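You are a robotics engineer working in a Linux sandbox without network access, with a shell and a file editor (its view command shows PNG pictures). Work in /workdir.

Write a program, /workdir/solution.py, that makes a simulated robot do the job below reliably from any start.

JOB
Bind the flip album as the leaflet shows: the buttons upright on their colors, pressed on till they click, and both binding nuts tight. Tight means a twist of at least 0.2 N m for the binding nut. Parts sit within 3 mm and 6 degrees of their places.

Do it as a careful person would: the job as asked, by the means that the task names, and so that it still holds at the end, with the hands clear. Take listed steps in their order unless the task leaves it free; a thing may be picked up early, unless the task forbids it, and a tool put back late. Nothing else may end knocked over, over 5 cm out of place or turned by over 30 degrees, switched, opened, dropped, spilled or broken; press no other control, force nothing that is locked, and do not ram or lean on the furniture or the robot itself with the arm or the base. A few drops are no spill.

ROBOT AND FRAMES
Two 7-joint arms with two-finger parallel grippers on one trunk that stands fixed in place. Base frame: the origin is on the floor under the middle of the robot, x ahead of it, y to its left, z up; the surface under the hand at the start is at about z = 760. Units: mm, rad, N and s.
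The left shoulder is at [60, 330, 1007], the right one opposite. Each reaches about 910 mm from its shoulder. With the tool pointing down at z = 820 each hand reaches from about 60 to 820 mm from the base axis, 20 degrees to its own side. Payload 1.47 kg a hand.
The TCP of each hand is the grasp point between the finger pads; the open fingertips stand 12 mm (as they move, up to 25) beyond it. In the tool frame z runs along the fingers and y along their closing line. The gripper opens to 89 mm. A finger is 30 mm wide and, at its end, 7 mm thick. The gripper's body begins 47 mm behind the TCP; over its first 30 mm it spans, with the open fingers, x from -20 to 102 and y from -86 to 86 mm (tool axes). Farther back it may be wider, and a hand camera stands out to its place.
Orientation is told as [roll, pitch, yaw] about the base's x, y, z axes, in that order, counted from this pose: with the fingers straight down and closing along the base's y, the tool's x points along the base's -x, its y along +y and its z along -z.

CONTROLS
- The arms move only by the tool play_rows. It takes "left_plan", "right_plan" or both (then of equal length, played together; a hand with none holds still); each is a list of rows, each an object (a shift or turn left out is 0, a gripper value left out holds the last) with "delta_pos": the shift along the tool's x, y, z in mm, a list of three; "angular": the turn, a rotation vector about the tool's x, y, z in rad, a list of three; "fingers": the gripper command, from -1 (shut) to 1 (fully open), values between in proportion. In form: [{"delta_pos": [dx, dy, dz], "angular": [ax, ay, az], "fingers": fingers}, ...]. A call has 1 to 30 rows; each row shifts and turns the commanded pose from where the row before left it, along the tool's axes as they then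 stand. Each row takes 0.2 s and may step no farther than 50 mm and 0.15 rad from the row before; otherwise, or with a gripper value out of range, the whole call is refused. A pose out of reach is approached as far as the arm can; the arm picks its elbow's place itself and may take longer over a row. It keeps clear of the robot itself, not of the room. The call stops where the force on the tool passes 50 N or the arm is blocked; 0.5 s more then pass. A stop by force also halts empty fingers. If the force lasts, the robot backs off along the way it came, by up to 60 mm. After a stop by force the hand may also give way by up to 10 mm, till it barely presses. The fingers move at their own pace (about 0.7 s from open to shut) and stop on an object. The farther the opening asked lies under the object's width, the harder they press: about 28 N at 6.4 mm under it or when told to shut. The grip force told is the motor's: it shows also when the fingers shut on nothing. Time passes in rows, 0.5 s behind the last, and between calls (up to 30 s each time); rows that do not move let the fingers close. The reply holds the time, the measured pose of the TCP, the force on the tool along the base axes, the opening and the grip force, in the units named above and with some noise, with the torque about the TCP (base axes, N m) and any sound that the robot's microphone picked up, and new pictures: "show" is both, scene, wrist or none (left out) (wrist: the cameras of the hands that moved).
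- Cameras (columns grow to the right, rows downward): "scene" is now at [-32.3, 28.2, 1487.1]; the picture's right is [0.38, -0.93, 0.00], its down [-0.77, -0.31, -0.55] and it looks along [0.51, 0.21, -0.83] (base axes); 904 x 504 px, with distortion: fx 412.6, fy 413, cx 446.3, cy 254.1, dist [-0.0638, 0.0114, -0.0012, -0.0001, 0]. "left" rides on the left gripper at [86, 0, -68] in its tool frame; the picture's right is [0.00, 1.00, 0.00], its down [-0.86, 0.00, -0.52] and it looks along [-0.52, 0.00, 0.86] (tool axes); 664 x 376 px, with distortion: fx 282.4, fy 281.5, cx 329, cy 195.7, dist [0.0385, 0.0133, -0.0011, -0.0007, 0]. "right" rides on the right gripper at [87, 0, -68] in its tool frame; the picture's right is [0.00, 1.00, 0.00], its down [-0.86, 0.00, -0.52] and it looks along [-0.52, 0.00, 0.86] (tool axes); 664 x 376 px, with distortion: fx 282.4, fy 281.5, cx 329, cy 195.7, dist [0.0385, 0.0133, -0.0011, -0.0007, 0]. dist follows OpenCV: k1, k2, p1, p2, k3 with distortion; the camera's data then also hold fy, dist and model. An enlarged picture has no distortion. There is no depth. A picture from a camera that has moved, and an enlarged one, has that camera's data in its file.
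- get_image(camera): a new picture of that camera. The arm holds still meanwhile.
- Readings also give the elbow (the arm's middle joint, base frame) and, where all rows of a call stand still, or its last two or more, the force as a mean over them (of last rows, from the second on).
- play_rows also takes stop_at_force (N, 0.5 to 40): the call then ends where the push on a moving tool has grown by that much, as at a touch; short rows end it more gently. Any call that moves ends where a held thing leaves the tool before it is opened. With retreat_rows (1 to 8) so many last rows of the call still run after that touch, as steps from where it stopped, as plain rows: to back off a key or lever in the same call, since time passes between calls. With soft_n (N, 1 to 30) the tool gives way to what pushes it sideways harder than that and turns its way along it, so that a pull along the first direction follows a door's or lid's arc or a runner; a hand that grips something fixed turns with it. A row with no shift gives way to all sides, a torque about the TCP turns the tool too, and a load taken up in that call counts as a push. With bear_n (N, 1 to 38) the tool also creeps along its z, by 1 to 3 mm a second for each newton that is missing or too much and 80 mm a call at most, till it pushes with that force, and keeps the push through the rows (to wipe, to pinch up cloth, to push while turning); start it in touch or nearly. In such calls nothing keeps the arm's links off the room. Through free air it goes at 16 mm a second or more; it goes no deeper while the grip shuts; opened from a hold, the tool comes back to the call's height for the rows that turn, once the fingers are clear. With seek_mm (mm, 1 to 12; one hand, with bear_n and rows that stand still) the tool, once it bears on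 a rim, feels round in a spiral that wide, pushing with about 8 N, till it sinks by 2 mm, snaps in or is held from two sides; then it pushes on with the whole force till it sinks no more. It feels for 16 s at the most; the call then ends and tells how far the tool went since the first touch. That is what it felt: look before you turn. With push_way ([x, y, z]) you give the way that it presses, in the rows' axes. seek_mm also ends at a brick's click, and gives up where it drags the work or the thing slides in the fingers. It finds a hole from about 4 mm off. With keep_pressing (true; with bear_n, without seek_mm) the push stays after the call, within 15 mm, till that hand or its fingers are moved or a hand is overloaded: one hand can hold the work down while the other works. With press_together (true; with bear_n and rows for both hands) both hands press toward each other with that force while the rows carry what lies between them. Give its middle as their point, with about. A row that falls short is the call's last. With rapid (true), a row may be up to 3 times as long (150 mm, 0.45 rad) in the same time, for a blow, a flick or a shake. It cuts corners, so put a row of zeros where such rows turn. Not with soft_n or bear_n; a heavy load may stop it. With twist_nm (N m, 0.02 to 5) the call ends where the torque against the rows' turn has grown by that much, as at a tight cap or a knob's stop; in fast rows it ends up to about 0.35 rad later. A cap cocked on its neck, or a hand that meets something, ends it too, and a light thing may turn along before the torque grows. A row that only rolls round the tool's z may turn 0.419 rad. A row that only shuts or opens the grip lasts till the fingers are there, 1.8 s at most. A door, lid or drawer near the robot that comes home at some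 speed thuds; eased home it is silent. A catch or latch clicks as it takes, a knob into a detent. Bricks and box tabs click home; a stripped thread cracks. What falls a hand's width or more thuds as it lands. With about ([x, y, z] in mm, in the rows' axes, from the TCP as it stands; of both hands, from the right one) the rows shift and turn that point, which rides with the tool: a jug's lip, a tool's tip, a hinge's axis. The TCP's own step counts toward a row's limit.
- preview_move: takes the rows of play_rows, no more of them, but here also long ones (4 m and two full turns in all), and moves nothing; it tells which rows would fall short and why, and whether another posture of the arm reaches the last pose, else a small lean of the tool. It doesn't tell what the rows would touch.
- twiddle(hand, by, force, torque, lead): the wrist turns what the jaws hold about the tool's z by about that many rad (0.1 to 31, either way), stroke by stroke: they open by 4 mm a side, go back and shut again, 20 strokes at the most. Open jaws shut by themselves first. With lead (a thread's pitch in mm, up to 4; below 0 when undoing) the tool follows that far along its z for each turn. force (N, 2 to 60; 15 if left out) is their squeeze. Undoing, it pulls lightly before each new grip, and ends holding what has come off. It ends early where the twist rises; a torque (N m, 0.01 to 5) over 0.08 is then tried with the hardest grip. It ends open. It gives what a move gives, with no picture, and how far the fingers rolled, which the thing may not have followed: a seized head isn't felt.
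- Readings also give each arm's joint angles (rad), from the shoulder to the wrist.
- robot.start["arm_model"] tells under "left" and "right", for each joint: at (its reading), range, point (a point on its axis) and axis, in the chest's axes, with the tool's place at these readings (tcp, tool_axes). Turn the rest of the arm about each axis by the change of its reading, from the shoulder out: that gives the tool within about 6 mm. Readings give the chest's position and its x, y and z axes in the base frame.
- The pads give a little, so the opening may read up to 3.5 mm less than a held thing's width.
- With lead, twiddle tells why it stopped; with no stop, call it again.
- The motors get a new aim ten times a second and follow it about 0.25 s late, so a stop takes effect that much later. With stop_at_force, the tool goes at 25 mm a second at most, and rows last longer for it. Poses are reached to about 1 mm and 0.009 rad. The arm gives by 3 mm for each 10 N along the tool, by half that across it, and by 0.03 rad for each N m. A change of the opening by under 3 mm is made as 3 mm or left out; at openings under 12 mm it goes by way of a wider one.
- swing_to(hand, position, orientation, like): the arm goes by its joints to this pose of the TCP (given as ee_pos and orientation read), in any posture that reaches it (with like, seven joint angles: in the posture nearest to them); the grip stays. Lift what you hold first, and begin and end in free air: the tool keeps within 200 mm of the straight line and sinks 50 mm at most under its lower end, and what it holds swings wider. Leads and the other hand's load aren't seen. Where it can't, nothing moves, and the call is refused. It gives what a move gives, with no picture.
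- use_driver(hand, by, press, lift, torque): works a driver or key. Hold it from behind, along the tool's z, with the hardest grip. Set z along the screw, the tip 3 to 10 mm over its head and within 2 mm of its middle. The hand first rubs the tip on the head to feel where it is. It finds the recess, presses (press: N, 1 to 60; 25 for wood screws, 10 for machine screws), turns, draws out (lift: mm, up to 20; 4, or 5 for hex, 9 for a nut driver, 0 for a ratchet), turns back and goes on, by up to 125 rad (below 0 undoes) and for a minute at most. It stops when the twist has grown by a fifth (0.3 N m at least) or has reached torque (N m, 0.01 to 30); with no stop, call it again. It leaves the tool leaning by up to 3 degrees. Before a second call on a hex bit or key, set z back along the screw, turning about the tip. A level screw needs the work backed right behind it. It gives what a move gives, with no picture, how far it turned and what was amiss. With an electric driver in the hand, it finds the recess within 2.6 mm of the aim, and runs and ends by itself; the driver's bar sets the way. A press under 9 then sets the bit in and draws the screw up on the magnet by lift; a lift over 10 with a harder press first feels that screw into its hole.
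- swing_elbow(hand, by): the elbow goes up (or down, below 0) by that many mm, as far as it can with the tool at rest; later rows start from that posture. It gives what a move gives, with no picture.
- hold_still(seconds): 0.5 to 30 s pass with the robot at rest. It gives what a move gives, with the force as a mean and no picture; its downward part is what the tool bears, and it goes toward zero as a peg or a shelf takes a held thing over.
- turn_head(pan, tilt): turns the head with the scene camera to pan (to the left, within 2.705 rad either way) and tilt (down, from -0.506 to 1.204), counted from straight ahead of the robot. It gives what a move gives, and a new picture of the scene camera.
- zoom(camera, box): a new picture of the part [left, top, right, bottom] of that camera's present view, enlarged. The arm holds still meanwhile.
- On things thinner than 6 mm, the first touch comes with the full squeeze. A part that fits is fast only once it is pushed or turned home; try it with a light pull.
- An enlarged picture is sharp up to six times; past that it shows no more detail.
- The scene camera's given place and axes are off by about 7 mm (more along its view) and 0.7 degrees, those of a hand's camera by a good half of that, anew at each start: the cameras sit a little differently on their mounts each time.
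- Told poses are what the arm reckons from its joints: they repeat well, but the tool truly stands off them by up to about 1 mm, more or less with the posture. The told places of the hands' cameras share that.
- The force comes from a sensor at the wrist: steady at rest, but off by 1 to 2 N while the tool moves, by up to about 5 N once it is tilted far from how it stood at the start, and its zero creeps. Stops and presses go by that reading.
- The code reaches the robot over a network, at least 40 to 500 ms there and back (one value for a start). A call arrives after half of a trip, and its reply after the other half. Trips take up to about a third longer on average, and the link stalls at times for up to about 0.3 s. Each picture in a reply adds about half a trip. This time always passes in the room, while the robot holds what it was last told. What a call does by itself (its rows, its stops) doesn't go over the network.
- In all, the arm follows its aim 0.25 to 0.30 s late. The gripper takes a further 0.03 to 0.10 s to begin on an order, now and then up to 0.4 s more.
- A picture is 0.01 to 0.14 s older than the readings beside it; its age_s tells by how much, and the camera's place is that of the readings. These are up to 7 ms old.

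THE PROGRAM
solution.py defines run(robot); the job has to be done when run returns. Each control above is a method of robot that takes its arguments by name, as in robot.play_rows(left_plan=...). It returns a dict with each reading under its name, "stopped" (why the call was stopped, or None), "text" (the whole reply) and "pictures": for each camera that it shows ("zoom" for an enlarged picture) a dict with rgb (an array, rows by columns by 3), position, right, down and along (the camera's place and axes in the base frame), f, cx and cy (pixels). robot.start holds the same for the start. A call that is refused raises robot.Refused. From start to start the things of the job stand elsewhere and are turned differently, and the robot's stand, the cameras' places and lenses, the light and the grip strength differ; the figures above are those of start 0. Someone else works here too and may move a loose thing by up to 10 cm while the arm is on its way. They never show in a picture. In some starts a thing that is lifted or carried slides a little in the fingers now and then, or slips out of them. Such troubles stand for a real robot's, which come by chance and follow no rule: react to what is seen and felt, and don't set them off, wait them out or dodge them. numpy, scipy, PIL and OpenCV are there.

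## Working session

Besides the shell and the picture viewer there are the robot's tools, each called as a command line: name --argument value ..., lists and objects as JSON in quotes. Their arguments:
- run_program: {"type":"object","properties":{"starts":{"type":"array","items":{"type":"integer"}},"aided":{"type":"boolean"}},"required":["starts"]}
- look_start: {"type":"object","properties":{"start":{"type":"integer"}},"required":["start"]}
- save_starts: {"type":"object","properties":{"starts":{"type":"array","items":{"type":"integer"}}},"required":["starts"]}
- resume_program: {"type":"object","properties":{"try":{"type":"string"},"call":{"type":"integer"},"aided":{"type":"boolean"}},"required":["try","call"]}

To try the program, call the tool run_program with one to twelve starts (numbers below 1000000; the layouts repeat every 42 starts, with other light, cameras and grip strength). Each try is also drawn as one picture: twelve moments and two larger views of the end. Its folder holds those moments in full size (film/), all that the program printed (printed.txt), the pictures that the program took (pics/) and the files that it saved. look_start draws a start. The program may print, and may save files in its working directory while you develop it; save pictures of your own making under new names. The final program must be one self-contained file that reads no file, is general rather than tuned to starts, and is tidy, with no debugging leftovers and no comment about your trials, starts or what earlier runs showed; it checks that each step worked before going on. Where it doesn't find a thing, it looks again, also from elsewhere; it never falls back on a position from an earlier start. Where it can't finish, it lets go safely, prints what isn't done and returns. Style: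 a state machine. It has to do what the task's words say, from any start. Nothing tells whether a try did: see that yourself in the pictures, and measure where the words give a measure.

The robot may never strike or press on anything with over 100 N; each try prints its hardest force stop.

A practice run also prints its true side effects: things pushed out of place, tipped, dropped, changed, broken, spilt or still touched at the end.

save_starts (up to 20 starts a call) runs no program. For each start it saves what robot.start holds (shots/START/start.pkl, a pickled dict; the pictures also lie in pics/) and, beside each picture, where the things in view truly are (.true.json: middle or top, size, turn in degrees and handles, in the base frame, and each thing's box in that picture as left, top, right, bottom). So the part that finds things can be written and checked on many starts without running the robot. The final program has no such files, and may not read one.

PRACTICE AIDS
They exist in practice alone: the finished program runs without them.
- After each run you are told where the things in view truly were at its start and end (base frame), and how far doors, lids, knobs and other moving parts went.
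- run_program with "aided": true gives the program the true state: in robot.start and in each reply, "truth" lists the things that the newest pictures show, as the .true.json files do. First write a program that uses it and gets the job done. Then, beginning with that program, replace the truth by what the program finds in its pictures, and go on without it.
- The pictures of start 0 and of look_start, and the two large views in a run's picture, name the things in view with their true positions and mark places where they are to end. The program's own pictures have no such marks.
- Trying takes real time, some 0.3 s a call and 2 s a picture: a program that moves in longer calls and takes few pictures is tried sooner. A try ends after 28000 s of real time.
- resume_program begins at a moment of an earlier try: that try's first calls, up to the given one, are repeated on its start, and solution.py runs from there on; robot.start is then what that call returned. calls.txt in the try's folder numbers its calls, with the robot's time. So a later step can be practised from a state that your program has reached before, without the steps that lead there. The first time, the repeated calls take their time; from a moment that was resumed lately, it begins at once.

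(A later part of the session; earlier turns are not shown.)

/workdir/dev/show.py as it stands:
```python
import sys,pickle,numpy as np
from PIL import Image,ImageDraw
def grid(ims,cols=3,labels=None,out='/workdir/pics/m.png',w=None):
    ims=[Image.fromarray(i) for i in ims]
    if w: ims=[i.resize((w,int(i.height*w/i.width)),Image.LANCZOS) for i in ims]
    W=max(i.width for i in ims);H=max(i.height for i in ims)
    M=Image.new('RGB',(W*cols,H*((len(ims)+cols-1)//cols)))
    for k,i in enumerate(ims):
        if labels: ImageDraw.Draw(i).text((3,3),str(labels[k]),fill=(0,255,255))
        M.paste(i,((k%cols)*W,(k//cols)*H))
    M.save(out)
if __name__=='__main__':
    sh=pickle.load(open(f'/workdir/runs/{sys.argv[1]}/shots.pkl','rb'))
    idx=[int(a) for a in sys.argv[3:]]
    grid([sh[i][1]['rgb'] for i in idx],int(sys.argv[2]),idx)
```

```bash
cd /workdir && cat src/30_parts.py src/35_bench.py
```

```text
# ---------------------------------------------------------------- the kinds of parts
# A part's frame lies in the middle of its top face, with x toward the posts once it is in the album.
# Colours are shares of red and green (red, green and blue add up to 3) next to those of the board's wood,
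# in dim and in bright light.

# A way to hold a part: the point between the pads, the tool's headings, the part's width there, how far
# the fingertips may go beyond that point, how far the tool may stand off it sideways, a penalty, and how
# far the tool may be pitched from straight down.
PITCHES = (0, *(sign * pitch for pitch in (0.08, 0.18, 0.3, 0.45, 0.6, 0.75) for sign in (1, -1)))
Hold = namedtuple('Hold', 'centre headings width depths offsets cost pitches', defaults=[PITCHES])
RIGHTING = np.array([0.5, 0.6])  # a part picked up with the tool pitched so far can be given a quarter turn,
FLIPPING = np.pi - np.array([0.6, 0.68])  # and with it pitched so far a thin one can be tipped over from upside down
OVERTURNED = (np.pi / 2, -np.pi / 2, np.pi)
ACROSS, ALONG = (np.pi / 2, -np.pi / 2), (0.0, np.pi)
ALL_ROUND, HALF_ROUND = np.radians(np.arange(0, 360, 15)), np.radians(np.arange(0, 180, 3))
FINE_SWINGS = np.linspace(-0.28, 0.28, 15)
BARE_CARD = ((1.02, 0.99),)     # the colour of a sheet's underside


def unlike(shades, colour):
    return np.min([np.linalg.norm(colour - shade, axis=-1) for shade in shades], axis=0)


class Kind:
    """Each kind gives its outline(eye); a round one that for standing upright, and its shape(eye) from any side."""
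    round = False
    period = 2 * np.pi          # the turn after which it looks the same
    seat_turns = (0.0,)         # the turns at which it may go into the album
    leans = ring(0.14, 4)       # how it may lie when it doesn't lie level
    topples = ()                # the tilts at which a round one lies when it is overturned,
    props = (0, 0.52)           # and by how much it may be propped up from those
    rights_itself = 0.0         # the greatest tilt from which it falls upright when it is let go
    spin = 0.45                 # how far it may turn as it falls
    swings = (0, -0.15, 0.15, -0.3, 0.3)  # how it may turn between the fingers
    seat_tilt = 0.2             # how far the tool may lean when it puts it in place
    seat_margin = 0             # the room that the fingers need there,
    seat_drop = MOST_DROP       # and how far over its place they may let go of it
    leeway = 3.6                # how far off its place's height it may show
    vagueness = (0.05, 4)       # how far a close view may have its tilt and its height off
    least_score = 0.68
    spread = (2, 2, 3, 0.12, 0.12, 0.1)  # how far a fit may shift and turn it
    riser = holes = np.zeros((0, 3))

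    def middle(self, T):
        return moved(T, (0, 0, -self.depth / 2))

    def heights(self, seat):
        """How far over its seat it meets what it goes onto, and how far over it it comes to rest."""
        return POST_HEIGHT + self.depth - seat[2, 3], 0.0

    def seated(self, miss):
        """Whether it counts as in its place when it shows at this pose, counted from there."""
        return np.hypot(*miss[:2, 3]) < 4 and abs(miss[2, 3]) < self.leeway and tilt_of(miss) < 0.1

    def yaws(self, within):
        """The turns to try when its yaw is known to within so much."""
        pitch = min(0.2, self.period / 3) if self.round else 0.035
        return np.arange(-min(within, self.period / 2), min(within, self.period / 2), pitch) + pitch / 2


class Sheet(Kind):
    """A page or the front cover."""
    spread, swings, rights_itself = (2, 2, 3, 0.05, 0.05, 0.03), FINE_SWINGS, 1.35
    holes = lattice([POST_X], [-POST_Y, POST_Y], [0])

    def __init__(self, name, shades, depth, marks, reliefs, holds=()):
        self.name, self.shades, self.depth = name, shades, depth
        self.edges = joined(box(0, 0, 0, 29, 60), *(arc(*hole, 3.42) for hole in self.holes), marks)
        self.underside = joined(box(0, 0, -depth, 29, 60, pitch=3), *(arc(x, y, -depth, 3.42, pitch=0.5) for x, y, _ in self.holes))
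        self.body = np.vstack([block(0, 0, 29, 60, 0, -depth), *reliefs])
        self.riser = block(0, 0, 14, 45, -depth)
        self.holds = [Hold((0, 0, -depth), ACROSS, 58, (3.5, 2), (0, -15, 15, -28, 28), 0),
                      Hold((0, 0, -depth), ACROSS, 58, (-0.3,), (0, -15, 15, -28, 28), MAKESHIFT),
                      Hold((0, 0, 0), ACROSS, 58, (3.5, 2), (-12, 12, -28, 28), 0, FLIPPING), *holds]

    def outline(self, eye):
        return self.edges if eye[2] > 0 else self.underside


def page(name, *shades):
    return Sheet(name, shades, 1.8, joined(box(-9, -28, 0, 16, 26), box(-9, -28, 6, 10.6, 20.6, 1.0)),
                 [block(-9, -28, 12, 22, 6), cylinder(-9.5, 27, 17, 6), block(-11, 27, 12, 22, 6)],
                 [Hold((-9, -22, 3), ACROSS, 21.2, (2.5, 1.5), (0,), 1.5, PITCHES[:5]),
                  Hold((-9, -28, 3), ALONG, 41.2, (2.5, 1.5), (0, -8, 8, -16, 16), MAKESHIFT, PITCHES[:5])])


class Spacer(Kind):
    name, depth, period, seat_turns = 'spacer', 6.0, np.pi, (0.0, np.pi)
    least_score, spread, swings, spin = 0.75, (2, 2, 3, 0.05, 0.008, 0.03), FINE_SWINGS, 1.0
    body, holes = block(0, 0, 7, 56, 0, -6), lattice([0], [-POST_Y, POST_Y], [0])
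    riser = np.vstack([block(0, s * RAIL_Y, 22, 4, -6) for s in (-1, 1)])
    holds = [Hold((0, 0, -3), ACROSS, 14, (2.6, 1.6), (0, -8, 8), 0),
             Hold((0, 0, -3), ACROSS, 14, (2.6, 1.6, 0.6), (0, -16, 16, -30, 30), MAKESHIFT)]

    def outline(self, eye):
        return joined(box(0, 0, 0, 7, 56, 1.0, 1.5, eye, 6.0), *(arc(*hole, 3.45, pitch=0.6) for hole in self.holes))


class Washer(Kind):
    name, round, radius, depth, seat_turns = 'washer', True, 8.5, 3.6, ALL_ROUND
    leans, topples, props = ring(0.3, 4), (np.pi,), (0,)
    seat_margin, vagueness, least_score, rights_itself = 4, (0.15, 5), 0.6, 1.35
    shades = ((0.92, 0.97), (0.8, 0.93))
    body = cylinder(0, 0, 8.5, 0, -3.6)
    riser = np.vstack([cylinder(0, 0, 5.5, -3.6), cylinder(0, 0, 2.5, 4)])
    holds = [Hold((0, 0, -2), ALL_ROUND, 17, (4, 3), (0, -8, 8), 0),
             Hold((0, 0, -2), ALL_ROUND, 17, (1.3,), (0, -8, 8), MAKESHIFT),
             Hold((0, 0, -2), ALL_ROUND, 17, (4, 3), (0, -8, 8), 0, FLIPPING),
             Hold((0, 0, -2), ALL_ROUND, 17, (1.7,), (0, -8, 8), MAKESHIFT, (np.pi,))]
    rims = joined(*(arc(0, 0, z, radius, pitch=0.6) for z, radius in ((0, 3.42), (-0.74, 8.5), (-3.6, 8.0), (-3.6, 4.22))))

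    def yaws(self, within):
        return (0.0,)

    def outline(self, eye):
        return joined(drum(eye, 8.5, -0.74, -3.4), arc(0, 0, -0.74, 8.5, *facing(eye, 0, 0, 8.5)),
                      arc(0, 0, 0, 3.42, pitch=0.6))

    def shape(self, eye):
        return unhidden(joined(self.rims, flanks(eye, 0, 0, -0.74, -3.1, 8.5)), eye, [(7.9, -0.05, -3.55)])


class Button(Kind):
    round, radius, depth = True, 11.0, 10.0
    leans, topples = ring(0.5, 4), (np.pi / 2, np.pi)
    seat_tilt, seat_margin, seat_drop, leeway, least_score = 0.1, 2, -1, 2.2, 0.7
    body = cylinder(0, 0, 11, 0, -10)
    holds = [Hold((0, 0, -5), ACROSS, 22, (3, 1.5, 0), (0, -8, 8), 0),
             Hold((0, 0, -5), ALL_ROUND, 22, (3, 1.5, 0), (0, -8, 8), 0.4),
             Hold((0, 0, -5), ALL_ROUND, 22, (1.5, 0), (-12, 12), MAKESHIFT),
             Hold((0, 0, -5), ALL_ROUND, 22, (-1.3,), (0, -8, 8), MAKESHIFT + 1),
             Hold((0, 0, -5), ALL_ROUND, 22, (3, 1), (0, 4), 2, np.pi / 2 - RIGHTING),
             Hold((0, 0, -5), ALL_ROUND, 22, (1.5, 0.5), (-4, -8), 0, (np.pi - 0.37,)),
             Hold((0, 0, -5), ALL_ROUND, 22, (3, 1.5, 0), (0, -8, 8), MAKESHIFT, OVERTURNED)]
    rims = joined(*(arc(0, 0, z, radius) for z, radius in ((0, 10.2), (-0.8, 11), (-9.6, 11), (-10, 10.6))))

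    def __init__(self, name, shades, peg_y, *icon):
        self.name, self.shades, self.peg_y = name, shades, peg_y
        self.icon = joined(*map(polygon, icon))

    def outline(self, eye):
        return joined(drum(eye, 11, -0.8, -9.6), self.icon)

    def shape(self, eye):
        silhouette = unhidden(joined(self.rims, flanks(eye, 0, 0, -0.8, -9.6, 11)), eye,
                              [(10.93, -0.8, -9.6), (10.15, 0, -10)], (1, -1))
        return joined(silhouette, arc(0, 0, -9.2, 2.7, pitch=0.5)) if eye[2] < -25 else silhouette

    def heights(self, seat):
        return PEG_HEIGHT, PEG_HEIGHT - 0.7


class Nut(Kind):
    name, round, radius, depth, period, seat_turns = 'nut', True, 12.4, 18.0, 2 * np.pi / NUT_TEETH, ALL_ROUND
    leans, topples = ring(0.25, 4), (0.98, np.pi / 2, np.pi)
    seat_tilt, seat_drop, least_score = 0.08, -1, 0.66
    shades = ((1.42, 1.2), (1.3, 1.18))
    body = np.vstack([cylinder(0, 0, 12.4, 0, -9), cylinder(0, 0, 6, -9, -18)])
    holds = [Hold((0, 0, -4.5), ALL_ROUND, 24.8, (4, 2), (0, -8, 8), 0),
             Hold((0, 0, -4.5), ALL_ROUND, 24.8, (3, 1), (0, 4), 2, np.pi / 2 - RIGHTING),
             Hold((0, 0, -14.5), ALL_ROUND, 12, (0,), (0,), 0, np.pi - RIGHTING),
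             Hold((0, 0, -4.5), ALL_ROUND, 24.8, (3, 1.5), (0, -8, 8), MAKESHIFT, OVERTURNED),
             Hold((0, 0, -14.5), ALL_ROUND, 12, (3,), (0, -8, 8), MAKESHIFT, (np.pi,))]
    crown = joined(knurl(0, 11.57), knurl(-1, 12.58))
    rims = joined(crown, knurl(-8.2, 12.58), knurl(-9, 11.57),
                  *(arc(0, 0, z, radius, pitch=0.7) for z, radius in ((-9, 6), (-18, 6), (-18, 4.05))))

    def outline(self, eye):
        toward, half = facing(eye, 0, 0, 12.58)
        return joined(self.crown, knurl(-8.1, 12.58, toward, half - 0.1))

    def shape(self, eye):
        sides = flanks(eye, 0, 0, -1, -8.2, 12.5), flanks(eye, 0, 0, -9, -18, 6)
        return unhidden(joined(self.rims, *sides), eye, [(11.5, 0, -9), (5.9, -9, -18)])

    def heights(self, seat):
        entry, _ = super().heights(seat)
        return entry, entry - NUT_ENTRY


BUTTONS = [
    Button('pumpkin button', ((1.6, 0.96), (1.4, 0.95), (1.2, 0.95)), 42,
           '-6.8,3.9 -6.8,1.6 -7.4,0 -6.8,-1.6 -6.8,-3.9 -5.4,-5.7 -3.7,-6.6 -1.9,-6.85 0.9,-6.4 2.3,-5.6 3.5,-4.1 '
           '3.6,-1.7 3.9,-1.1 7,-1.6 7.2,0 4,0.8 3.6,1.7 3.5,4.1 2.3,5.6 0.9,6.4 -1.9,6.85 -3.7,6.6 -5.4,5.7',
           '-0.95,-3.95 -0.95,-1.3 1.7,-2.65', '-0.95,3.95 -0.95,1.3 1.7,2.65'),
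    Button('ghost button', ((0.85, 0.7), (0.95, 0.72)), 14,
           '-7.4,5.55 -7.4,-5.55 -1.5,-4.6 -0.2,-6.4 1.1,-6.9 1.7,-6.3 1.15,-4.2 4.4,-3.75 5.8,-3.1 7,-1.6 7.4,0 '
           '7,1.6 5.8,3.1 4.4,3.75 1.15,4.2 1.7,6.3 1.1,6.9 -0.2,6.4 -1.5,4.6'),
    Button('cat button', ((0.9, 1.36), (0.93, 1.27)), -14,
           '-7.4,-3.9 -6.5,-4.1 -5.9,-5.9 -2.7,-6.9 0.7,-5.5 0.5,-4 -2.8,-5 -4.9,-4.4 -5.4,-2.8 -3.6,-3.2 -1.8,-3.1 '
           '-0.3,-2.3 0.8,-1 2.4,-2.3 7.3,-2.2 5.6,0.4 5.6,3.2 7.3,5.8 2.4,5.9 0.9,4.6 -0.3,6 -2.4,6.8 -4.1,6.8 '
           '-6,6.1 -7.4,6.1'),
    Button('bat button', ((1.24, 1.22), (1.07, 1.17), (0.9, 1.1)), -42,
           '-0.25,-8.3 4.1,-4.6 1.3,-2.4 0.9,-1.2 4.2,-1 2.6,0 4.2,1 0.9,1.2 1.3,2.4 4.1,4.6 -0.25,8.3 -0.35,6.25 '
           '-3.1,5.15 -1.85,3.45 -4.1,2.15 -3.4,0.9 -4.5,0 -3.4,-0.9 -4.1,-2.15 -1.85,-3.45 -3.1,-5.15 -0.35,-6.25')]
BACK_COVER = page('back cover', (1.16, 1.04))
SHEETS = [page('green page', (0.91, 1.37)), page('cream page', (0.9, 0.99)),
          page('purple page', (0.85, 0.68)), page('orange page', (1.63, 0.97), (1.4, 0.95)),
          Sheet('front cover', ((0.83, 0.91),), 2.6,
                joined(*(arc(PEG_X, button.peg_y, 0, FIELD_RADIUS, pitch=1.5) for button in BUTTONS)),
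                [cylinder(PEG_X, button.peg_y, 2.5, PEG_HEIGHT) for button in BUTTONS],
                [Hold((PEG_X, 0, 2.2), ACROSS, 5, (1.7,), (0,), 2.5, (0,))])]
SPACER, WASHER, NUT = Spacer(), Washer(), Nut()

JIG = np.vstack([block(0, s * 65, 35, 4, 0.5) for s in (-1, 1)]
                + [block(r * 32, s * 58, 3, 11, 0.5) for r in (-1, 1) for s in (-1, 1)]
                + [cylinder(POST_X, s * POST_Y, 3, POST_HEIGHT) for s in (-1, 1)])


def board_outline(eye):
    return box(0, 0, 0, *BOARD_HALF, 5.0, 5.0, eye, BOARD_DEPTH)


def tip_outline(eye):
    """A post's tip: its flat top, the shoulder under its cone, and the thread down to its groove."""
    toward, half = facing(eye, 0, 0, 3)
    shoulder = np.arccos(max(-1.0, -0.6 * eye[2] / max(1.0, np.hypot(*eye[:2]))))
    return joined(arc(0, 0, 0, 2.0, pitch=0.25), arc(0, 0, -1.7, 3, toward, shoulder, 0.6),
                  flanks(eye, 0, 0, -1.7, -THREAD_LENGTH, 2.95), arc(0, 0, -THREAD_LENGTH, 3, toward, half - 0.2, 0.5))


def field_outline(eye):
    """The rim of the coloured field round a peg."""
    return arc(0, 0, 0, FIELD_RADIUS)


Step = namedtuple('Step', 'kind seat')


def leaflet():
    """The steps of the job: each part and its place in the album's frame."""
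    z = 0.0
    for sheet in SHEETS:
        yield Step(SPACER, level(POST_X, 0, z + SPACER.depth))
        z += SPACER.depth + sheet.depth
        yield Step(sheet, level(0, 0, z))
    for button in BUTTONS:
        yield Step(button, level(PEG_X, button.peg_y, z + button.depth))
    for kind in (WASHER, NUT):
        z += kind.depth
        for side in (1, -1):
            yield Step(kind, level(POST_X, side * POST_Y, z))


STEPS = list(leaflet())


# ---------------------------------------------------------------- what is known of the workplace

class Part:
    def __init__(self, kind, T):
        self.kind, self.pose = kind, T
        self.seen_by = []       # the hands that have just measured it from near by,
        self.offset = np.zeros(3)  # and how far off this pose it then showed

    @property
    def middle(self):
        return self.kind.middle(self.pose)

    @property
    def body(self):
        return moved(self.pose, self.kind.body)


class Relief:
    """The heights of everything round the board, on a grid of 1 mm."""
    HALF = np.array([300, 640])

    def __init__(self, board, wall, points):
        self.board, self.wall, self.frame = board, wall, np.linalg.inv(levelled(board, 0.0))
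        x, y = np.ogrid[-self.HALF[0]:self.HALF[0] + 1, -self.HALF[1]:self.HALF[1] + 1]
        on_board = (np.abs(x) <= BOARD_HALF[0]) & (np.abs(y) <= BOARD_HALF[1])
        z = np.maximum(np.where(on_board, BOARD_Z, TABLE_Z), TABLE_Z + (x - wall) / WALL_SLOPE).astype(np.float32)
        np.maximum.at(z, self.cells(points), points[:, 2])
        self.maps = {0: z}

    def cells(self, points):
        cells = np.clip(np.rint(moved(self.frame, points)[..., :2]).astype(int) + self.HALF, 0, 2 * self.HALF)
        return cells[..., 0], cells[..., 1]

    def heights(self, points, margin=0):
        """The greatest height within margin (whole mm) of each point."""
        if margin not in self.maps:
            self.maps[margin] = cv2.dilate(self.maps[0], cv2.getStructuringElement(cv2.MORPH_ELLIPSE, (2 * margin + 1,) * 2))
        return self.maps[margin][self.cells(points)]

    def room(self, points, margin=0):
        """How far these points may sink before one touches."""
        return (points[..., 2] - self.heights(points, margin)).min(-1)

    def overreach(self, points):
        """How far these points stand in the wall behind the board."""
        local = moved(self.frame, points)
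        return max(0.0, (local[:, 0] - WALL_X - WALL_SLOPE * (local[:, 2] - TABLE_Z)).max())


class Bench:
    def __init__(self, board):
        self.board, self.album = board, levelled(board, ALBUM_Z)
        self.risers, self.loose = [], []
        self.clutter = []       # points on other things that are in the way of the step at hand
        self.wall = WALL_X      # is set back where the step at hand can't be done otherwise
        self.registered = False
        self.done = 0           # steps of the leaflet

    def move(self, by):
        """Moves the board with everything on it."""
        self.board, self.album = by @ self.board, by @ self.album
        for part in {*self.risers, *self.loose}:
            part.pose = by @ part.pose

    def seat(self, index=None):
        """A step's part in its place; by default that of the step at hand."""
        kind, seat = STEPS[self.done if index is None else index]
        return Part(kind, self.album @ seat)

    def bound(self):
        return [Part(BACK_COVER, self.album), *(self.seat(index) for index in range(self.done))]

    def top_sheet(self):
        return [part for part in self.bound() if isinstance(part.kind, Sheet)][-1]

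    def marks(self):
        """Where the album is measured for the step at hand: a button's field, or else the tips of the bare posts."""
        seat = self.seat()
        if seat.kind in BUTTONS:
            return [raised(seat.pose, -seat.kind.depth)]
        sides = (-1,) if self.bound()[-1].kind is NUT else (-1, 1)
        return [self.album @ level(POST_X, side * POST_Y, POST_HEIGHT) for side in sides]

    def wanted(self):
        return Counter(step.kind for step in STEPS[self.done:])

    def update(self, part, sighting):
        """Takes over a closer measurement of a loose part; the riser that it lies on goes with it."""
        T, z = sighting.part.pose, RISER_Z + part.kind.depth
        if part in self.risers and tilt_of(T) < 0.12 and abs(T[2, 3] - z) < 4:
            part.pose = sighting.view.slid(levelled(T), z)
        else:
            self.risers = [Part(riser.kind, riser.pose) if riser is part else riser for riser in self.risers]
            part.pose = settled(sighting, self.relief(without=[part]), 0).pose
        offset = T[:3, 3] - part.pose[:3, 3]
        part.offset = offset * min(0.8, 1.5 / max(abs(offset[2]), 0.1))

    def relief(self, without=(), plus=()):
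        parts = [part for part in (*self.bound(), *self.loose, *plus) if part not in without]
        risers = [moved(part.pose, part.kind.riser) for part in self.risers]
        return Relief(self.board, self.wall,
                      np.vstack([moved(self.album, JIG), *(part.body for part in parts), *risers, *self.clutter]))
```

```bash
cd /workdir && ls pics | head; ls dev | head -80; grep -n "def grid" -A12 dev/lib.py
```

```text
m.png
m0.png
m1.png
m12.png
m18.png
m6.png
b1.py
base.py
boards.pkl
c1.py
c2.py
c3.py
c4.py
c5.py
c6.py
calib_joint.pkl
calib_page.pkl
chk.py
coax.py
drops.py
e0.npy
e_cam.npy
e_ee.npy
ed.py
exp_drop.py
exp_flip.py
exp_flip2.py
exp_nut.py
exp_off.py
exp_reach.py
exp_resume.py
exp_skew.py
exp_tilt.py
exp_unload.py
f1.py
fit0.py
g1.py
h1.py
h2.py
ins.py
k1.py
l1.py
l2.py
l3.py
l4.py
l5.py
l6.py
l7.py
l8.py
l9.py
lg.sh
lib.py
mont.py
n1.py
n2.py
n3.py
nuth.py
nw.py
o1.py
o2.py
o3.py
ortho.py
p0.py
p1.py
p2.py
p3.py
p4.py
p5.py
p6.py
phys.py
phys0.py
phys2.py
phys3.py
phys4.py
phys5.py
phys6.py
res.sh
s1.py
s2.py
s3.py
s4.py
sc.py
show.py
slide.py
slides.py
src_033
19:def gridded(v,T,half,res,step=10,gam=0.7):
20-    im=(255*(v.flattened(T,half,res)[0]/255.)**gam).astype(np.uint8)[::-1,::-1].copy(); ov=im.copy(); H,W=im.shape[:2]
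21-    for x in range(-int(half[0]//step)*step,int(half[0])+1,step):
22-        r=int(round(H//2-x/res)); cv2.line(ov,(0,r),(W,r),(0,255,255),1); cv2.putText(im,str(x),(0,r),0,0.4,(255,255,255))
23-    for y in range(-int(half[1]//step)*step,int(half[1])+1,step):
24-        r=int(round(W//2-y/res)); cv2.line(ov,(r,0),(r,H),(0,255,255),1); cv2.putText(im,str(y),(r,12),0,0.4,(255,255,255))
25-    return cv2.addWeighted(im,0.75,ov,0.25,0)
26-def C0():
27-    e=np.load('/workdir/dev/e0.npy'); M=MOUNT0.copy(); M[:3,3]=np.array([86.6,0,-67])+e[:3]+[0,0,1.25]; M[:3,:3]=cv2.Rodrigues(e[3:6])[0]@M[:3,:3]
28-    N=MOUNT0.copy(); N[:3,3]=[86.6,0,-67]
29-    return np.linalg.inv(N)@M
```

View /workdir/pics/m.png

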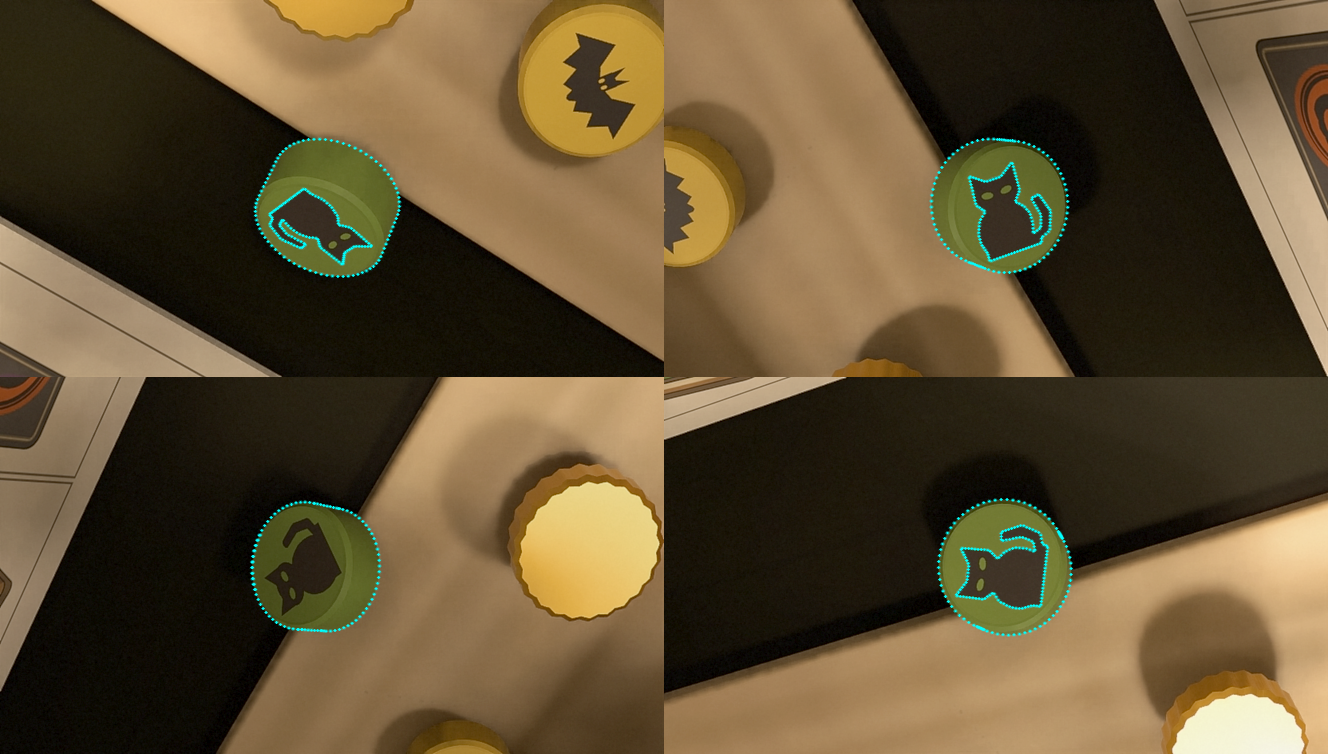

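```bash
cd /workdir && cat src/40_survey.py; cat dev/wrap.py
```

```text
# ---------------------------------------------------------------- finding the board and the parts

Sighting = namedtuple('Sighting', 'score part view')
Hint = namedtuple('Hint', 'value kind pose chart')
BOARD_SPREAD = (10, 10, 10, 0.012, 0.012, 0.02)
NEAR = 14.0  # how far round its supposed place a loose part is fitted


def find_board(view):
    """The board's pose in a wide picture, or None."""
    middle = view.slid(view.camera @ level(0, 0, 1), BOARD_Z)
    T, score = locate(view, board_outline, [level(*middle[:3, 3])], 400, np.radians(np.arange(-20, 21)),
                      BOARD_SPREAD, step=5.0)
    return T if score > 0.75 else None


def fit_board(views, board):
    """Fits the board's rim against the dark table. A row of parts can look like an end of the board, so the fit
    begins at several places along it, and the best one counts."""
    def fits(guesses, reaches):
        return [refine(views, lambda _, eye: board_outline(eye), T, BOARD_SPREAD, reaches) for T in guesses]

    tones = [view.tone for view in views]
    for view in views:
        view.tone = toned(np.minimum(view.rgb, 0.25 * np.percentile(view.rgb, 85, axis=(0, 1))), 1.0)
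    rough = fits([board, *(levelled(board) @ level(0, y, 0) for y in (-30, -15, 15, 30))], (25, 20, 14, 10, 6, 4, 2))
    for view, tone in zip(views, tones):
        view.tone = tone
    return max(fits([T for T, _ in rough], (1.5, 1.0)), key=lambda fit: fit[1])[0]


def sighted(view, part, score):
    """A fit counts for less if little of the part is in sight."""
    return Sighting(score * min(1.0, view.shows(view.project(part.body[::7])).mean() / 0.7), part, view)


def measure(view, part, within, yaws, guesses=None):
    """Fits a part within so many mm of its pose and near one of these turns, and also from the other guessed
    poses. By default those are the leans at which it may lie, tried only if it doesn't fit well."""
    kind, T = part.kind, part.pose
    step = max(0.5 if kind.round else 0.8, 1.3 * view.mm_per_pixel(T[:3, 3]))
    fit = locate(view, kind.outline, [T], within, yaws, kind.spread, step)
    if not kind.round and tilt_of(T) < 0.02:
        flat = locate(view, kind.outline, [T], within, yaws, (2, 2, 0.4, 0.003, 0.003, 0.03), step)
        flat = refine([view], lambda _, eye: kind.outline(eye), flat[0], kind.spread, (0.5 * step,))
        fit = flat if flat[1] > fit[1] - 0.02 else fit
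    if guesses is None and fit[1] < kind.least_score + 0.1:
        flat = level(*part.middle + UP * kind.depth / 2, yaw_of(T))
        guesses = [turned(U, part.middle, lean)
                   for lean, U in product(ring(0, 1) + kind.leans, [flat, T] if tilt_of(T) > 0.1 else [flat])]
    if guesses:
        other = locate(view, kind.outline, guesses, within, yaws, kind.spread, step, tries=6)
        fit = other if other[1] > fit[1] + 0.03 else fit
    return sighted(view, Part(kind, fit[0]), fit[1])


def measure_overturned(view, part):
    """Fits a round part that lies on its side or upside down near its place. Less likely, it is propped up."""
    kind, ground, fits = part.kind, part.body[:, 2].min(), []
    for tilt, propped, yaws in product(kind.topples, kind.props, np.split(span(0.1, 2 * np.pi - 0.1, 0.2), 4)):
        lying = pose(turn=(0, tilt - propped, 0)) @ level(0, 0, kind.depth / 2)

        def outline(eye):
            points, tangents = kind.shape(moved(np.linalg.inv(lying), eye))
            return moved(lying, points), tangents @ lying[:3, :3].T

        guess = view.slid(level(*part.middle), ground - moved(lying, kind.body)[:, 2].min())
        T, score = locate(view, outline, [guess], NEAR, yaws, (2, 2, 6, 0.06, 0.06, 0.1),
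                          max(0.5, 1.3 * view.mm_per_pixel(part.middle)), tries=2)
        rests = abs(T[2, 3] - guess[2, 3]) < 18 and tilt_of(T) < 0.3
        fits.append(sighted(view, Part(kind, T @ lying), score * rests * (1 - 0.15 * propped)))
    return max(fits, key=lambda fit: evidence(fit, kind.shape))


def evidence(sighting, outline):
    """How much speaks for a fit: the points of its outline that lie on edges, less those that don't."""
    eye = moved(np.linalg.inv(sighting.part.pose), sighting.view.camera[:3, 3])
    return (2 * sighting.score - 1) * len(outline(eye)[0])


def measure_loose(view, part):
    """Fits a loose part near its place; a round one may have any turn, or be overturned."""
    kind = part.kind
    if not kind.round:
        return measure(view, part, NEAR, kind.yaws(0.12))
    if tilt_of(part.pose) > MOST_TOOL_TILT:
        part = Part(kind, raised(view.slid(level(*part.middle), part.body[:, 2].min() + kind.depth / 2), kind.depth / 2))
    upright, overturned = measure(view, part, NEAR, kind.yaws(np.pi)), measure_overturned(view, part)
    return overturned if evidence(overturned, kind.shape) > evidence(upright, kind.outline) else upright


def find_fallen(chart, part, known, roll):
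    """The likeliest fit, if any, of a sheet or a spacer that has fallen from about this pose and rolled over so far.
    It may lean steeply, or lie high up on the album."""
    kind, view, below = part.kind, chart.view, levelled(part.pose, BOARD_Z + 20)

    def possible(T):
        body = moved(T, kind.body[::23])
        return (-10 < np.percentile(body[:, 2] - chart.relief.heights(body), 2) < 15
                and not any(same_place(Part(kind, T), other) for other in known)
                and (not roll or chart.likeness(BARE_CARD, moved(T, block(0, 0, 22, 50, 0)[::23])) > 0.8))

    planes = [pose(view.slid(below, BOARD_Z + z)[:3, 3], lean) @ level(0, 0, 0, yaw_of(below)) @ pose(turn=(0, roll, 0))
              for slope, count in ((0, 1), (0.2, 6), (0.4, 12), (0.6, 18), (0.8, 12)) for lean in ring(slope, count)
              for z in np.arange(4 - 80 * slope, 66 + 50 * slope, 15)]
    fits = []
    for T in islice(filter(possible, candidates(view, kind.outline, planes, 80, span(-kind.spin, kind.spin, 0.07), 2.5, 2)), 16):
        T, _ = polished(view, kind.outline, T, (6, 6, 12, 0.15, 0.15, 0.06), 2.5)
        T, score = polished(view, kind.outline, T, kind.spread, 0.8)
        fits.append(sighted(view, Part(kind, T), score * possible(T)))
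    return sorted((fit for fit in fits if fit.score >= kind.least_score - 0.08), key=lambda fit: -fit.score)[:1]


def measure_load(hand):
    """The pose of the part in a hand, which may have slid or turned between the fingers; None if it doesn't show."""
    part, tool = hand.carried, hand.pose
    kind, pads = part.kind, moved(tool, (0, 0, fingertip(hand.opening) - 3))
    slips = [shifted(turned(part.pose, pads, angle * tool[:3, 1]), sink * tool[:3, 2])
             for sink, angle in product((-1.5, 0, 1.5, 3, 4.5), kind.swings)]
    view = hand.view_past if isinstance(kind, Sheet) else hand.view
    score, seen, _ = measure(view(part.body, 8), part, 7, kind.yaws(np.pi if kind.round else 0.05), slips)
    T = seen.pose
    if len(kind.holes):
        views = [view(moved(T, [hole]), 8) for hole in kind.holes]
        T, score = refine(views, lambda _, eye: kind.outline(eye), T, (1, 1, 1, 0.01, 0.004, 0.01), (1.2, 0.8, 0.5, 0.3))
    return T if score >= kind.least_score - 0.15 else None


def find_mark(hand, outline, T, within, depth=0.01):
    """Where a mark of the album shows in a close picture: within so many mm of T, and about depth off its plane."""
    view = hand.view(moved(T, outline(np.zeros(3))[0]), within)
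    found, score = locate(view, outline, [T], within, (0.0,), (2, 2, depth, 0.001, 0.001, 0.001), step=0.3, tries=6)
    if score < 0.6:
        raise Setback('the album does not show clearly')
    return found[:3, 3]


def find_album(hand, bench, within):
    """The album's pose, from its marks."""
    album, marks = bench.album, bench.marks()
    if bench.seat().kind in BUTTONS:
        found = [find_mark(hand, field_outline, marks[0], min(within, 10), 0.5)]
    else:
        found = [find_mark(hand, tip_outline, mark, within) for mark in marks]
    places = moved(np.linalg.inv(album), [mark[:3, 3] for mark in marks])
    if len(found) == 2:
        eye, across = (hand.pose @ hand.mount)[:3, 3], found[1] - found[0]
        found = eye + (found - eye) * 2 * POST_Y / np.linalg.norm(across)
        album = level(0, 0, 0, np.arctan2(-across[0], across[1]))
    album = shifted(album, (found - moved(album, places)).mean(0))
    if abs(album[2, 3] - ALBUM_Z) > 4:
        raise Setback('the album does not sit in its jig')
    return album


def find_clutter(view, bench, part):
    """Points on what lies round a part on the dark table, beside or behind the board."""
    frame, half, eye = level(*part.pose[:2, 3], CLUTTER_Z), 45, view.camera[:3, 3]
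    flat, shown = view.flattened(frame, (half, half), 1.0)
    places = moved(frame, np.dstack([*np.indices(shown.shape) - half, np.zeros(shown.shape)]))
    rays = places[:, :, None] + (eye - places)[:, :, None] * span(-10, 20, 2)[:, None] / (eye[2] - CLUTTER_Z)
    bare = shown & (bench.relief().room(rays, 2) > 0) & (moved(np.linalg.inv(bench.board), places)[..., 0] > -BOARD_HALF[0])
    lit = bare & (flat.mean(2) > 0.27 * np.percentile(view.rgb.mean(2), 92))
    return places[cv2.morphologyEx(lit.astype(np.uint8), cv2.MORPH_OPEN, np.ones((3, 3))) > 0]


def settled(sighting, relief, slack):
    """The part slid along the line of sight till it rests on something, if that is within the view's vagueness
    and so many mm more, or as much more as it takes to get out of the ground."""
    _, part, view = sighting
    tilt, height = part.kind.vagueness
    T = levelled(part.pose) if tilt_of(part.pose) < tilt else part.pose
    shifts = sorted(span(-height - slack, height + slack + max(0, BOARD_Z - part.body[:, 2].min()), 0.25), key=abs)
    body = part.kind.body[::7] * (0.9, 0.9, 1)
    for U in (view.slid(T, T[2, 3] + shift) for shift in shifts):
        if abs(relief.room(moved(U, body))) <= 0.15:
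            return Part(part.kind, U)
    return Part(part.kind, T)


class Chart:
    """What one view shows of a stretch of the workplace, seen from above in the plane of the parts' tops."""
    STEP = 1.25

    def __init__(self, view, relief, middle, half):
        self.view, self.relief = view, relief
        self.frame = relief.board @ level(*middle)
        self.eye = moved(np.linalg.inv(self.frame), view.camera[:3, 3])
        flat, self.shown = view.flattened(self.frame, half, self.STEP)
        self.field = edge_field(flat, self.shown)
        bare, shown = view.flattened(relief.board, np.array(BOARD_HALF) - 5, 4.0)
        self.wood = np.median(bare[shown] if shown.any() else flat.reshape(-1, 3), axis=0) + 4
        self.colour, self.light = self.coloured(flat)
        cells = np.moveaxis(np.indices(self.shown.shape), 0, -1) - np.array(self.shown.shape) // 2
        self.places = moved(self.frame, np.dstack([cells * self.STEP, np.zeros(self.shown.shape)]))
        self.open = self.shown & (middle[0] + cells[..., 0] * self.STEP < relief.wall)

    def coloured(self, rgb):
        share = (rgb + 4.0) / self.wood
        return share[..., :2] / share.mean(-1, keepdims=True), share.mean(-1)

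    @staticmethod
    def alike(shades, colour, light):
        return np.exp(-(unlike(shades, colour) / 0.13) ** 2) * (light > 0.12)

    def likeness(self, shades, points):
        """The share of these points that show in one of these colours."""
        uv = np.clip(self.view.project(points), 0, self.view.size - 1).astype(int)
        return self.alike(shades, *self.coloured(self.view.rgb[uv[:, 1], uv[:, 0]])).mean()

    def cover(self, part):
        """Leaves what this part hides out of the search for colours."""
        hull = cv2.convexHull(self.view.project(part.body[::7]).astype(np.int32))
        mask = cv2.fillConvexPoly(np.zeros_like(self.view.hidden), hull, 1)
        self.open &= cv2.remap(mask, self.view.project(self.places).astype(np.float32), None, cv2.INTER_NEAREST) == 0

    def matches(self, outline, yaws, count, gap, bonus=0.0):
        score, yaw = match(self.field, self.STEP, outline, yaws, self.eye)
        return [(value, self.frame @ level(x, y, 0, yaw[cell]))
                for value, x, y, cell in peaks((score + bonus) * self.open, self.STEP, gap, count) if value > 0.25]

    def sheet_hints(self):
        for value, T in self.matches(lambda _: box(0, 0, 0, 29, 60), HALF_ROUND, 5, 40):
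            bands = [self.view.flattened(T @ level(s * POST_X, 0, 0), (6, 30), 2.0)[0] for s in (-1, 1)]
            colours = [self.coloured(np.median(band, axis=(0, 1)))[0] for band in bands]
            for kind in {min([BACK_COVER, *SHEETS], key=lambda kind: unlike(kind.shades, colour)) for colour in colours}:
                yield Hint(value - min(unlike(kind.shades, colour) for colour in colours), kind, T, self)

    def hints(self, kind):
        if kind is SPACER:
            for value, T in self.matches(SPACER.outline, HALF_ROUND, 8, 12):
                strip = self.view.flattened(T, (3, 50), 2.0)[0]
                if self.coloured(np.percentile(strip, 75, axis=(0, 1)))[1] < 0.6:
                    yield Hint(value, kind, T, self)
            return
        alike = self.alike(kind.shades, self.colour, self.light) * self.open
        disc = cv2.getStructuringElement(cv2.MORPH_ELLIPSE, (2 * round(kind.radius / self.STEP) + 1,) * 2)
        share = cv2.filter2D(alike.astype(np.float32), -1, disc / disc.sum())
        rim = lambda eye: drum(eye, kind.radius, 0, -min(kind.depth, 9))
        for value, T in self.matches(rim, (0.0,), 4, 22, 0.6 * share):
            if value > 0.6:
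                yield Hint(value, kind, T, self)

    def fitted(self, kind, T):
        """Fits a part whose top shows at T; it is taken to lie on what the line of sight meets first."""
        for z in np.arange(ALBUM_Z + POST_HEIGHT, TABLE_Z, -1.0):
            top = self.view.slid(T, z + kind.depth)
            if np.median(self.relief.heights(moved(top, ring(4, 6)))) >= z:
                break
        if kind.round:
            upright = measure(self.view, Part(kind, top), 7, kind.yaws(np.pi))
            return self.overturned(Part(kind, top)) if upright.score < kind.least_score else upright
        flips = np.arange(0, kind.period, np.pi)
        return measure(self.view, Part(kind, top), 4, np.add.outer(flips, kind.yaws(0.05)).ravel())

    def overturned(self, part):
        """Fits an overturned part. From afar much else looks like that, so its colour has to agree, and it is never sure."""
        score, part, view = measure_overturned(self.view, part)
        alike = self.likeness(part.kind.shades, part.body[::5]) > 0.4
        return Sighting(min(score, part.kind.least_score) * alike, part, view)


def same_place(a, b):
    """Whether two parts lie so that they can only be one and the same thing."""
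    aligned = a.kind.round or np.abs(np.diag(a.pose.T @ b.pose)[:3]).min() > 0.95
    return (aligned and a.kind.round == b.kind.round and isinstance(a.kind, Sheet) == isinstance(b.kind, Sheet)
            and np.linalg.norm(a.middle[:2] - b.middle[:2]) < (14 if a.kind.round else 10)
            and abs(a.middle[2] - b.middle[2]) < 20)


def confirmed(hints, wanted, known):
    """Follows up the hints, best first, till the wanted parts are found for sure. Known parts are passed by."""
    fits, kept = [], []
    for hint in sorted(hints, key=lambda hint: -hint.value):
        kind = hint.kind
        sure = [s for s in kept if s.part.kind is kind and s.score >= kind.least_score + 0.1]
        tried = [other for other, _ in fits if other.kind is kind]
        if len(sure) >= wanted[kind] or len(tried) >= wanted[kind] + 5 or any(apart(hint.pose, o.pose) < 8 for o in tried):
            continue
        fits.append((hint, hint.chart.fitted(kind, hint.pose)))
        kept = []
        for _, sighting in sorted(fits, key=lambda fit: fit[0].kind.least_score - fit[1].score - 0.4 * fit[0].value):
            part, others = sighting.part, [s.part for s in kept]
            if (sighting.score >= part.kind.least_score and sum(o.kind is part.kind for o in others) < wanted[part.kind]
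                    and not any(same_place(part, other) for other in others + known)):
                kept.append(sighting)
    return kept


def sightings(charts, wanted, known):
    """The wanted parts (so many of each kind) that the charts show, apart from the known ones."""
    hints = [hint for chart in charts if set(wanted) & set(SHEETS) for hint in chart.sheet_hints()]
    hints += [hint for chart in charts if SPACER in wanted for hint in chart.hints(SPACER)]
    found = confirmed(hints, wanted, known)
    parts = known + [sighting.part for sighting in found]
    covers = [part.pose for part in parts if part.kind is SHEETS[-1]]  # a part that lies on one is to be found
    for chart, part in product(charts, parts):
        if not any(apart(part.pose, cover) < 25 and part.pose[2, 3] <= cover[2, 3] for cover in covers):
            chart.cover(part)
    return found + confirmed([hint for chart, kind in product(charts, wanted) if kind.round
                              for hint in chart.hints(kind)], wanted, known)




# ================================================================ development wrapper
import pickle, time, traceback, builtins
print = builtins.print
np.set_printoptions(precision=2, suppress=True, linewidth=220)
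_log = open('log.txt', 'w')
_job = None
_views = []
def log(*a):
    builtins.print(f"{_job.link.now['t']:7.1f}", *a, file=_log, flush=True)
def desc(T): return f'{T[:3,3]} yaw {np.degrees(yaw_of(T)):.1f} lean {np.round(np.degrees(lean_of(T)[:2]),1)}'
def truth_of(part):
    n = part.kind.name
    tt = [t for t in (_job.link.now.get('truth') or []) if t['name'].split()[0] == n.split()[0] or n in t['name']]
    if not tt: return ''
    c = part.middle + (part.pose[:3, 2] * 3 if 'page' in n else part.pose[:3, 2] * 2.2 if 'cover' in n else 0)
    t = min(tt, key=lambda t: np.linalg.norm(c - t['centre']))
    return f"| err {c - t['centre']} true yaw {t['yaw']} tilt {t['tilt']}"
def keep(tag, view, kind, T):
    _views.append(dict(tag=tag, t=_job.link.now['t'], jpg=cv2.imencode('.png', view.rgb)[1], camera=view.camera, f=view.f, centre=view.centre,
                       hidden=cv2.imencode('.png', view.hidden)[1], kind=kind, T=T, done=_job.bench.done, album=_job.bench.album, truth=_job.link.now.get('truth'), tool=_job.hand.pose, opening=_job.hand.opening))
_measure, _find_album, _sightings, _find_mark = measure, find_album, sightings, find_mark
_quiet = [False]
def measure(view, part, *a, **k):
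    s = _measure(view, part, *a, **k)
    if not _quiet[0]:
        d = np.linalg.inv(part.pose) @ s.part.pose
        log(f'   measure#{len(_views)}', part.kind.name, f'{s.score:.2f}', 'shift', s.part.pose[:3, 3] - part.pose[:3, 3], f'turn {np.degrees(turn_of(d))}', desc(s.part.pose), truth_of(s.part))
        keep('measure', view, part.kind.name, (part.pose, s.part.pose))
    return s
_measure_loose = measure_loose
def measure_loose(view, part):
    q, _quiet[0] = _quiet[0], True
    try: s = _measure_loose(view, part)
    finally: _quiet[0] = q
    if not q:
        log(f'   measure#{len(_views)}', part.kind.name, f'{s.score:.2f}', 'shift', s.part.middle - part.middle, f'tilt {np.degrees(tilt_of(s.part.pose)):.0f}', desc(s.part.pose), truth_of(s.part))
        keep('measure', view, part.kind.name, (part.pose, s.part.pose))
    return s
def find_mark(hand, outline, T, *within):
    global locate
    l0 = locate
    def l1(view, *a, **k):
        o = l0(view, *a, **k)
        log(f'   mark#{len(_views)} {o[1]:.2f} shift', o[0][:3, 3] - T[:3, 3]); keep('mark', view, outline.__name__, (T, o[0])); return o
    locate = l1
    try: return _find_mark(hand, outline, T, *within)
    finally: locate = l0
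def find_album(hand, bench, within):
    T = _find_album(hand, bench, within)
    log('   album shift', T[:3, 3] - bench.album[:3, 3], desc(T))
    return T
_refine = refine
def refine(views, outline, T, spread, reaches):
    o = _refine(views, outline, T, spread, reaches)
    if tuple(reaches) == (0.8, 0.5, 0.3):
        k = _job.hand.load.kind
        log(f'   holes#{len(_views)} {o[1]:.2f} shift', o[0][:3, 3] - T[:3, 3], 'turn', np.degrees(turn_of(np.linalg.inv(T) @ o[0])), truth_of(Part(k, o[0])))
        for v in views: keep('holes', v, k.name, (T, o[0]))
    return o
def sightings(charts, wanted, known):
    _quiet[0] = True
    try: out = _sightings(charts, wanted, known)
    finally: _quiet[0] = False
    log(f'   sightings#{len(_views)}', len(out), 'of', sum(wanted.values()), 'missing', [k.name for k in wanted - Counter(s.part.kind for s in out)])
    for s in out:
        if len(out) < 6 or s.part.kind.round: log('      ', s.part.kind.name, f'{s.score:.2f}', desc(np.linalg.inv(_job.bench.board) @ s.part.pose), f'tilt {np.degrees(tilt_of(s.part.pose)):.0f}')
    for c in charts: keep('chart', c.view, 'chart', (c.relief.board, c.frame))
    return out
_find_fallen = find_fallen
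def find_fallen(chart, part, known, roll):
    view = chart.view
    out = _find_fallen(chart, part, known, roll)
    for s in out: log(f'   fallen#{len(_views)}', part.kind.name, f'{s.score:.2f}', 'shift', s.part.middle - part.middle, desc(s.part.pose), truth_of(s.part))
    keep('fallen', view, part.kind.name, (part.pose, out[0].part.pose if out else part.pose))
    return out
def run(robot):
    global _job, print
    job = _job = Job(robot)
    call = job.link.call
    ncalls = [0]
    def logged(control, **k):
        r = call(control, **k); ncalls[0] += 1
        h = next((n for n in ('left', 'right') if n + '_plan' in k or k.get('hand') == n), None)
        if h:
            log(f'      c{ncalls[0]}', control[:4], h[0], len(k.get(h + '_plan', [])), k.get('stop_at_force', k.get('twist_nm', '')), np.array(r[h + '_ee_pos']), np.array(r[h + '_orientation']), 'F', np.array(r[h + '_ft_force']), 'w', r[h + '_gripper_width'], r[h + '_grasp_force'],
                r.get('heard') or '', f"q {np.round(r[h + '_joint angles'], 1)}" if len(k.get(h + '_plan', [])) > 10 or control == 'swing_elbow' else '', f"Tz {r[h + '_torque'][2]}" if job.bench and job.bench.done > 15 else '', r.get('fingers rolled', ''), (r['stopped'] or '')[:110])
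        return r
    job.link.call = logged
    def traced(name):
        f = getattr(job, name)
        def g():
            log(name.upper(), f'step {job.bench.done if job.bench else -1} (after call {ncalls[0]})')
            t0 = time.process_time()
            try: nxt = f()
            except Setback as e:
                log('!! SETBACK', e)
                if 'no way' in str(e):
                    b = job.bench; P = lambda ps: [(p.kind.name, p.pose) for p in ps]
                    pickle.dump(dict(board=b.board, album=b.album, done=b.done, wall=b.wall, loose=P(b.loose), risers=P(b.risers), part=P([job.last_seen]), now={k: v for k, v in job.link.now.items() if k != 'pictures'}), open(f"noway{int(job.link.now['t'])}.pkl", 'wb'))
                raise
            if name == 'choose' and job.plan and job.bench.done < 18:
                p = job.plan; g_ = p.grasp
                log('   plan', p.part.kind.name, g_.hand.name, p.way.upper(), 'gap', g_.gap, 'w', g_.width, 'G', desc(g_.tool @ DOWN), 'tool', desc(p.part.pose @ g_.tool @ DOWN), 'goal', desc(p.goal), f'cpu {time.process_time()-t0:.1f}')
            if name == 'calibrate': pass
            return nxt
        return g
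    for name in 'survey register choose look drag pick carry unload slide set_down align insert press push swivel start_nut tighten let_go check search recover give_up finish'.split():
        if hasattr(job, name): setattr(job, name, traced(name))
    print_ = print
    print = lambda *a: None if str(a[0]).startswith('Setback') else print_(*a)
    try: job.run()
    except Exception:
        log(traceback.format_exc()); print(traceback.format_exc()[-600:])
    log('END', job.bench and job.bench.done)
    pickle.dump(_views, open('views.pkl', 'wb'))
```

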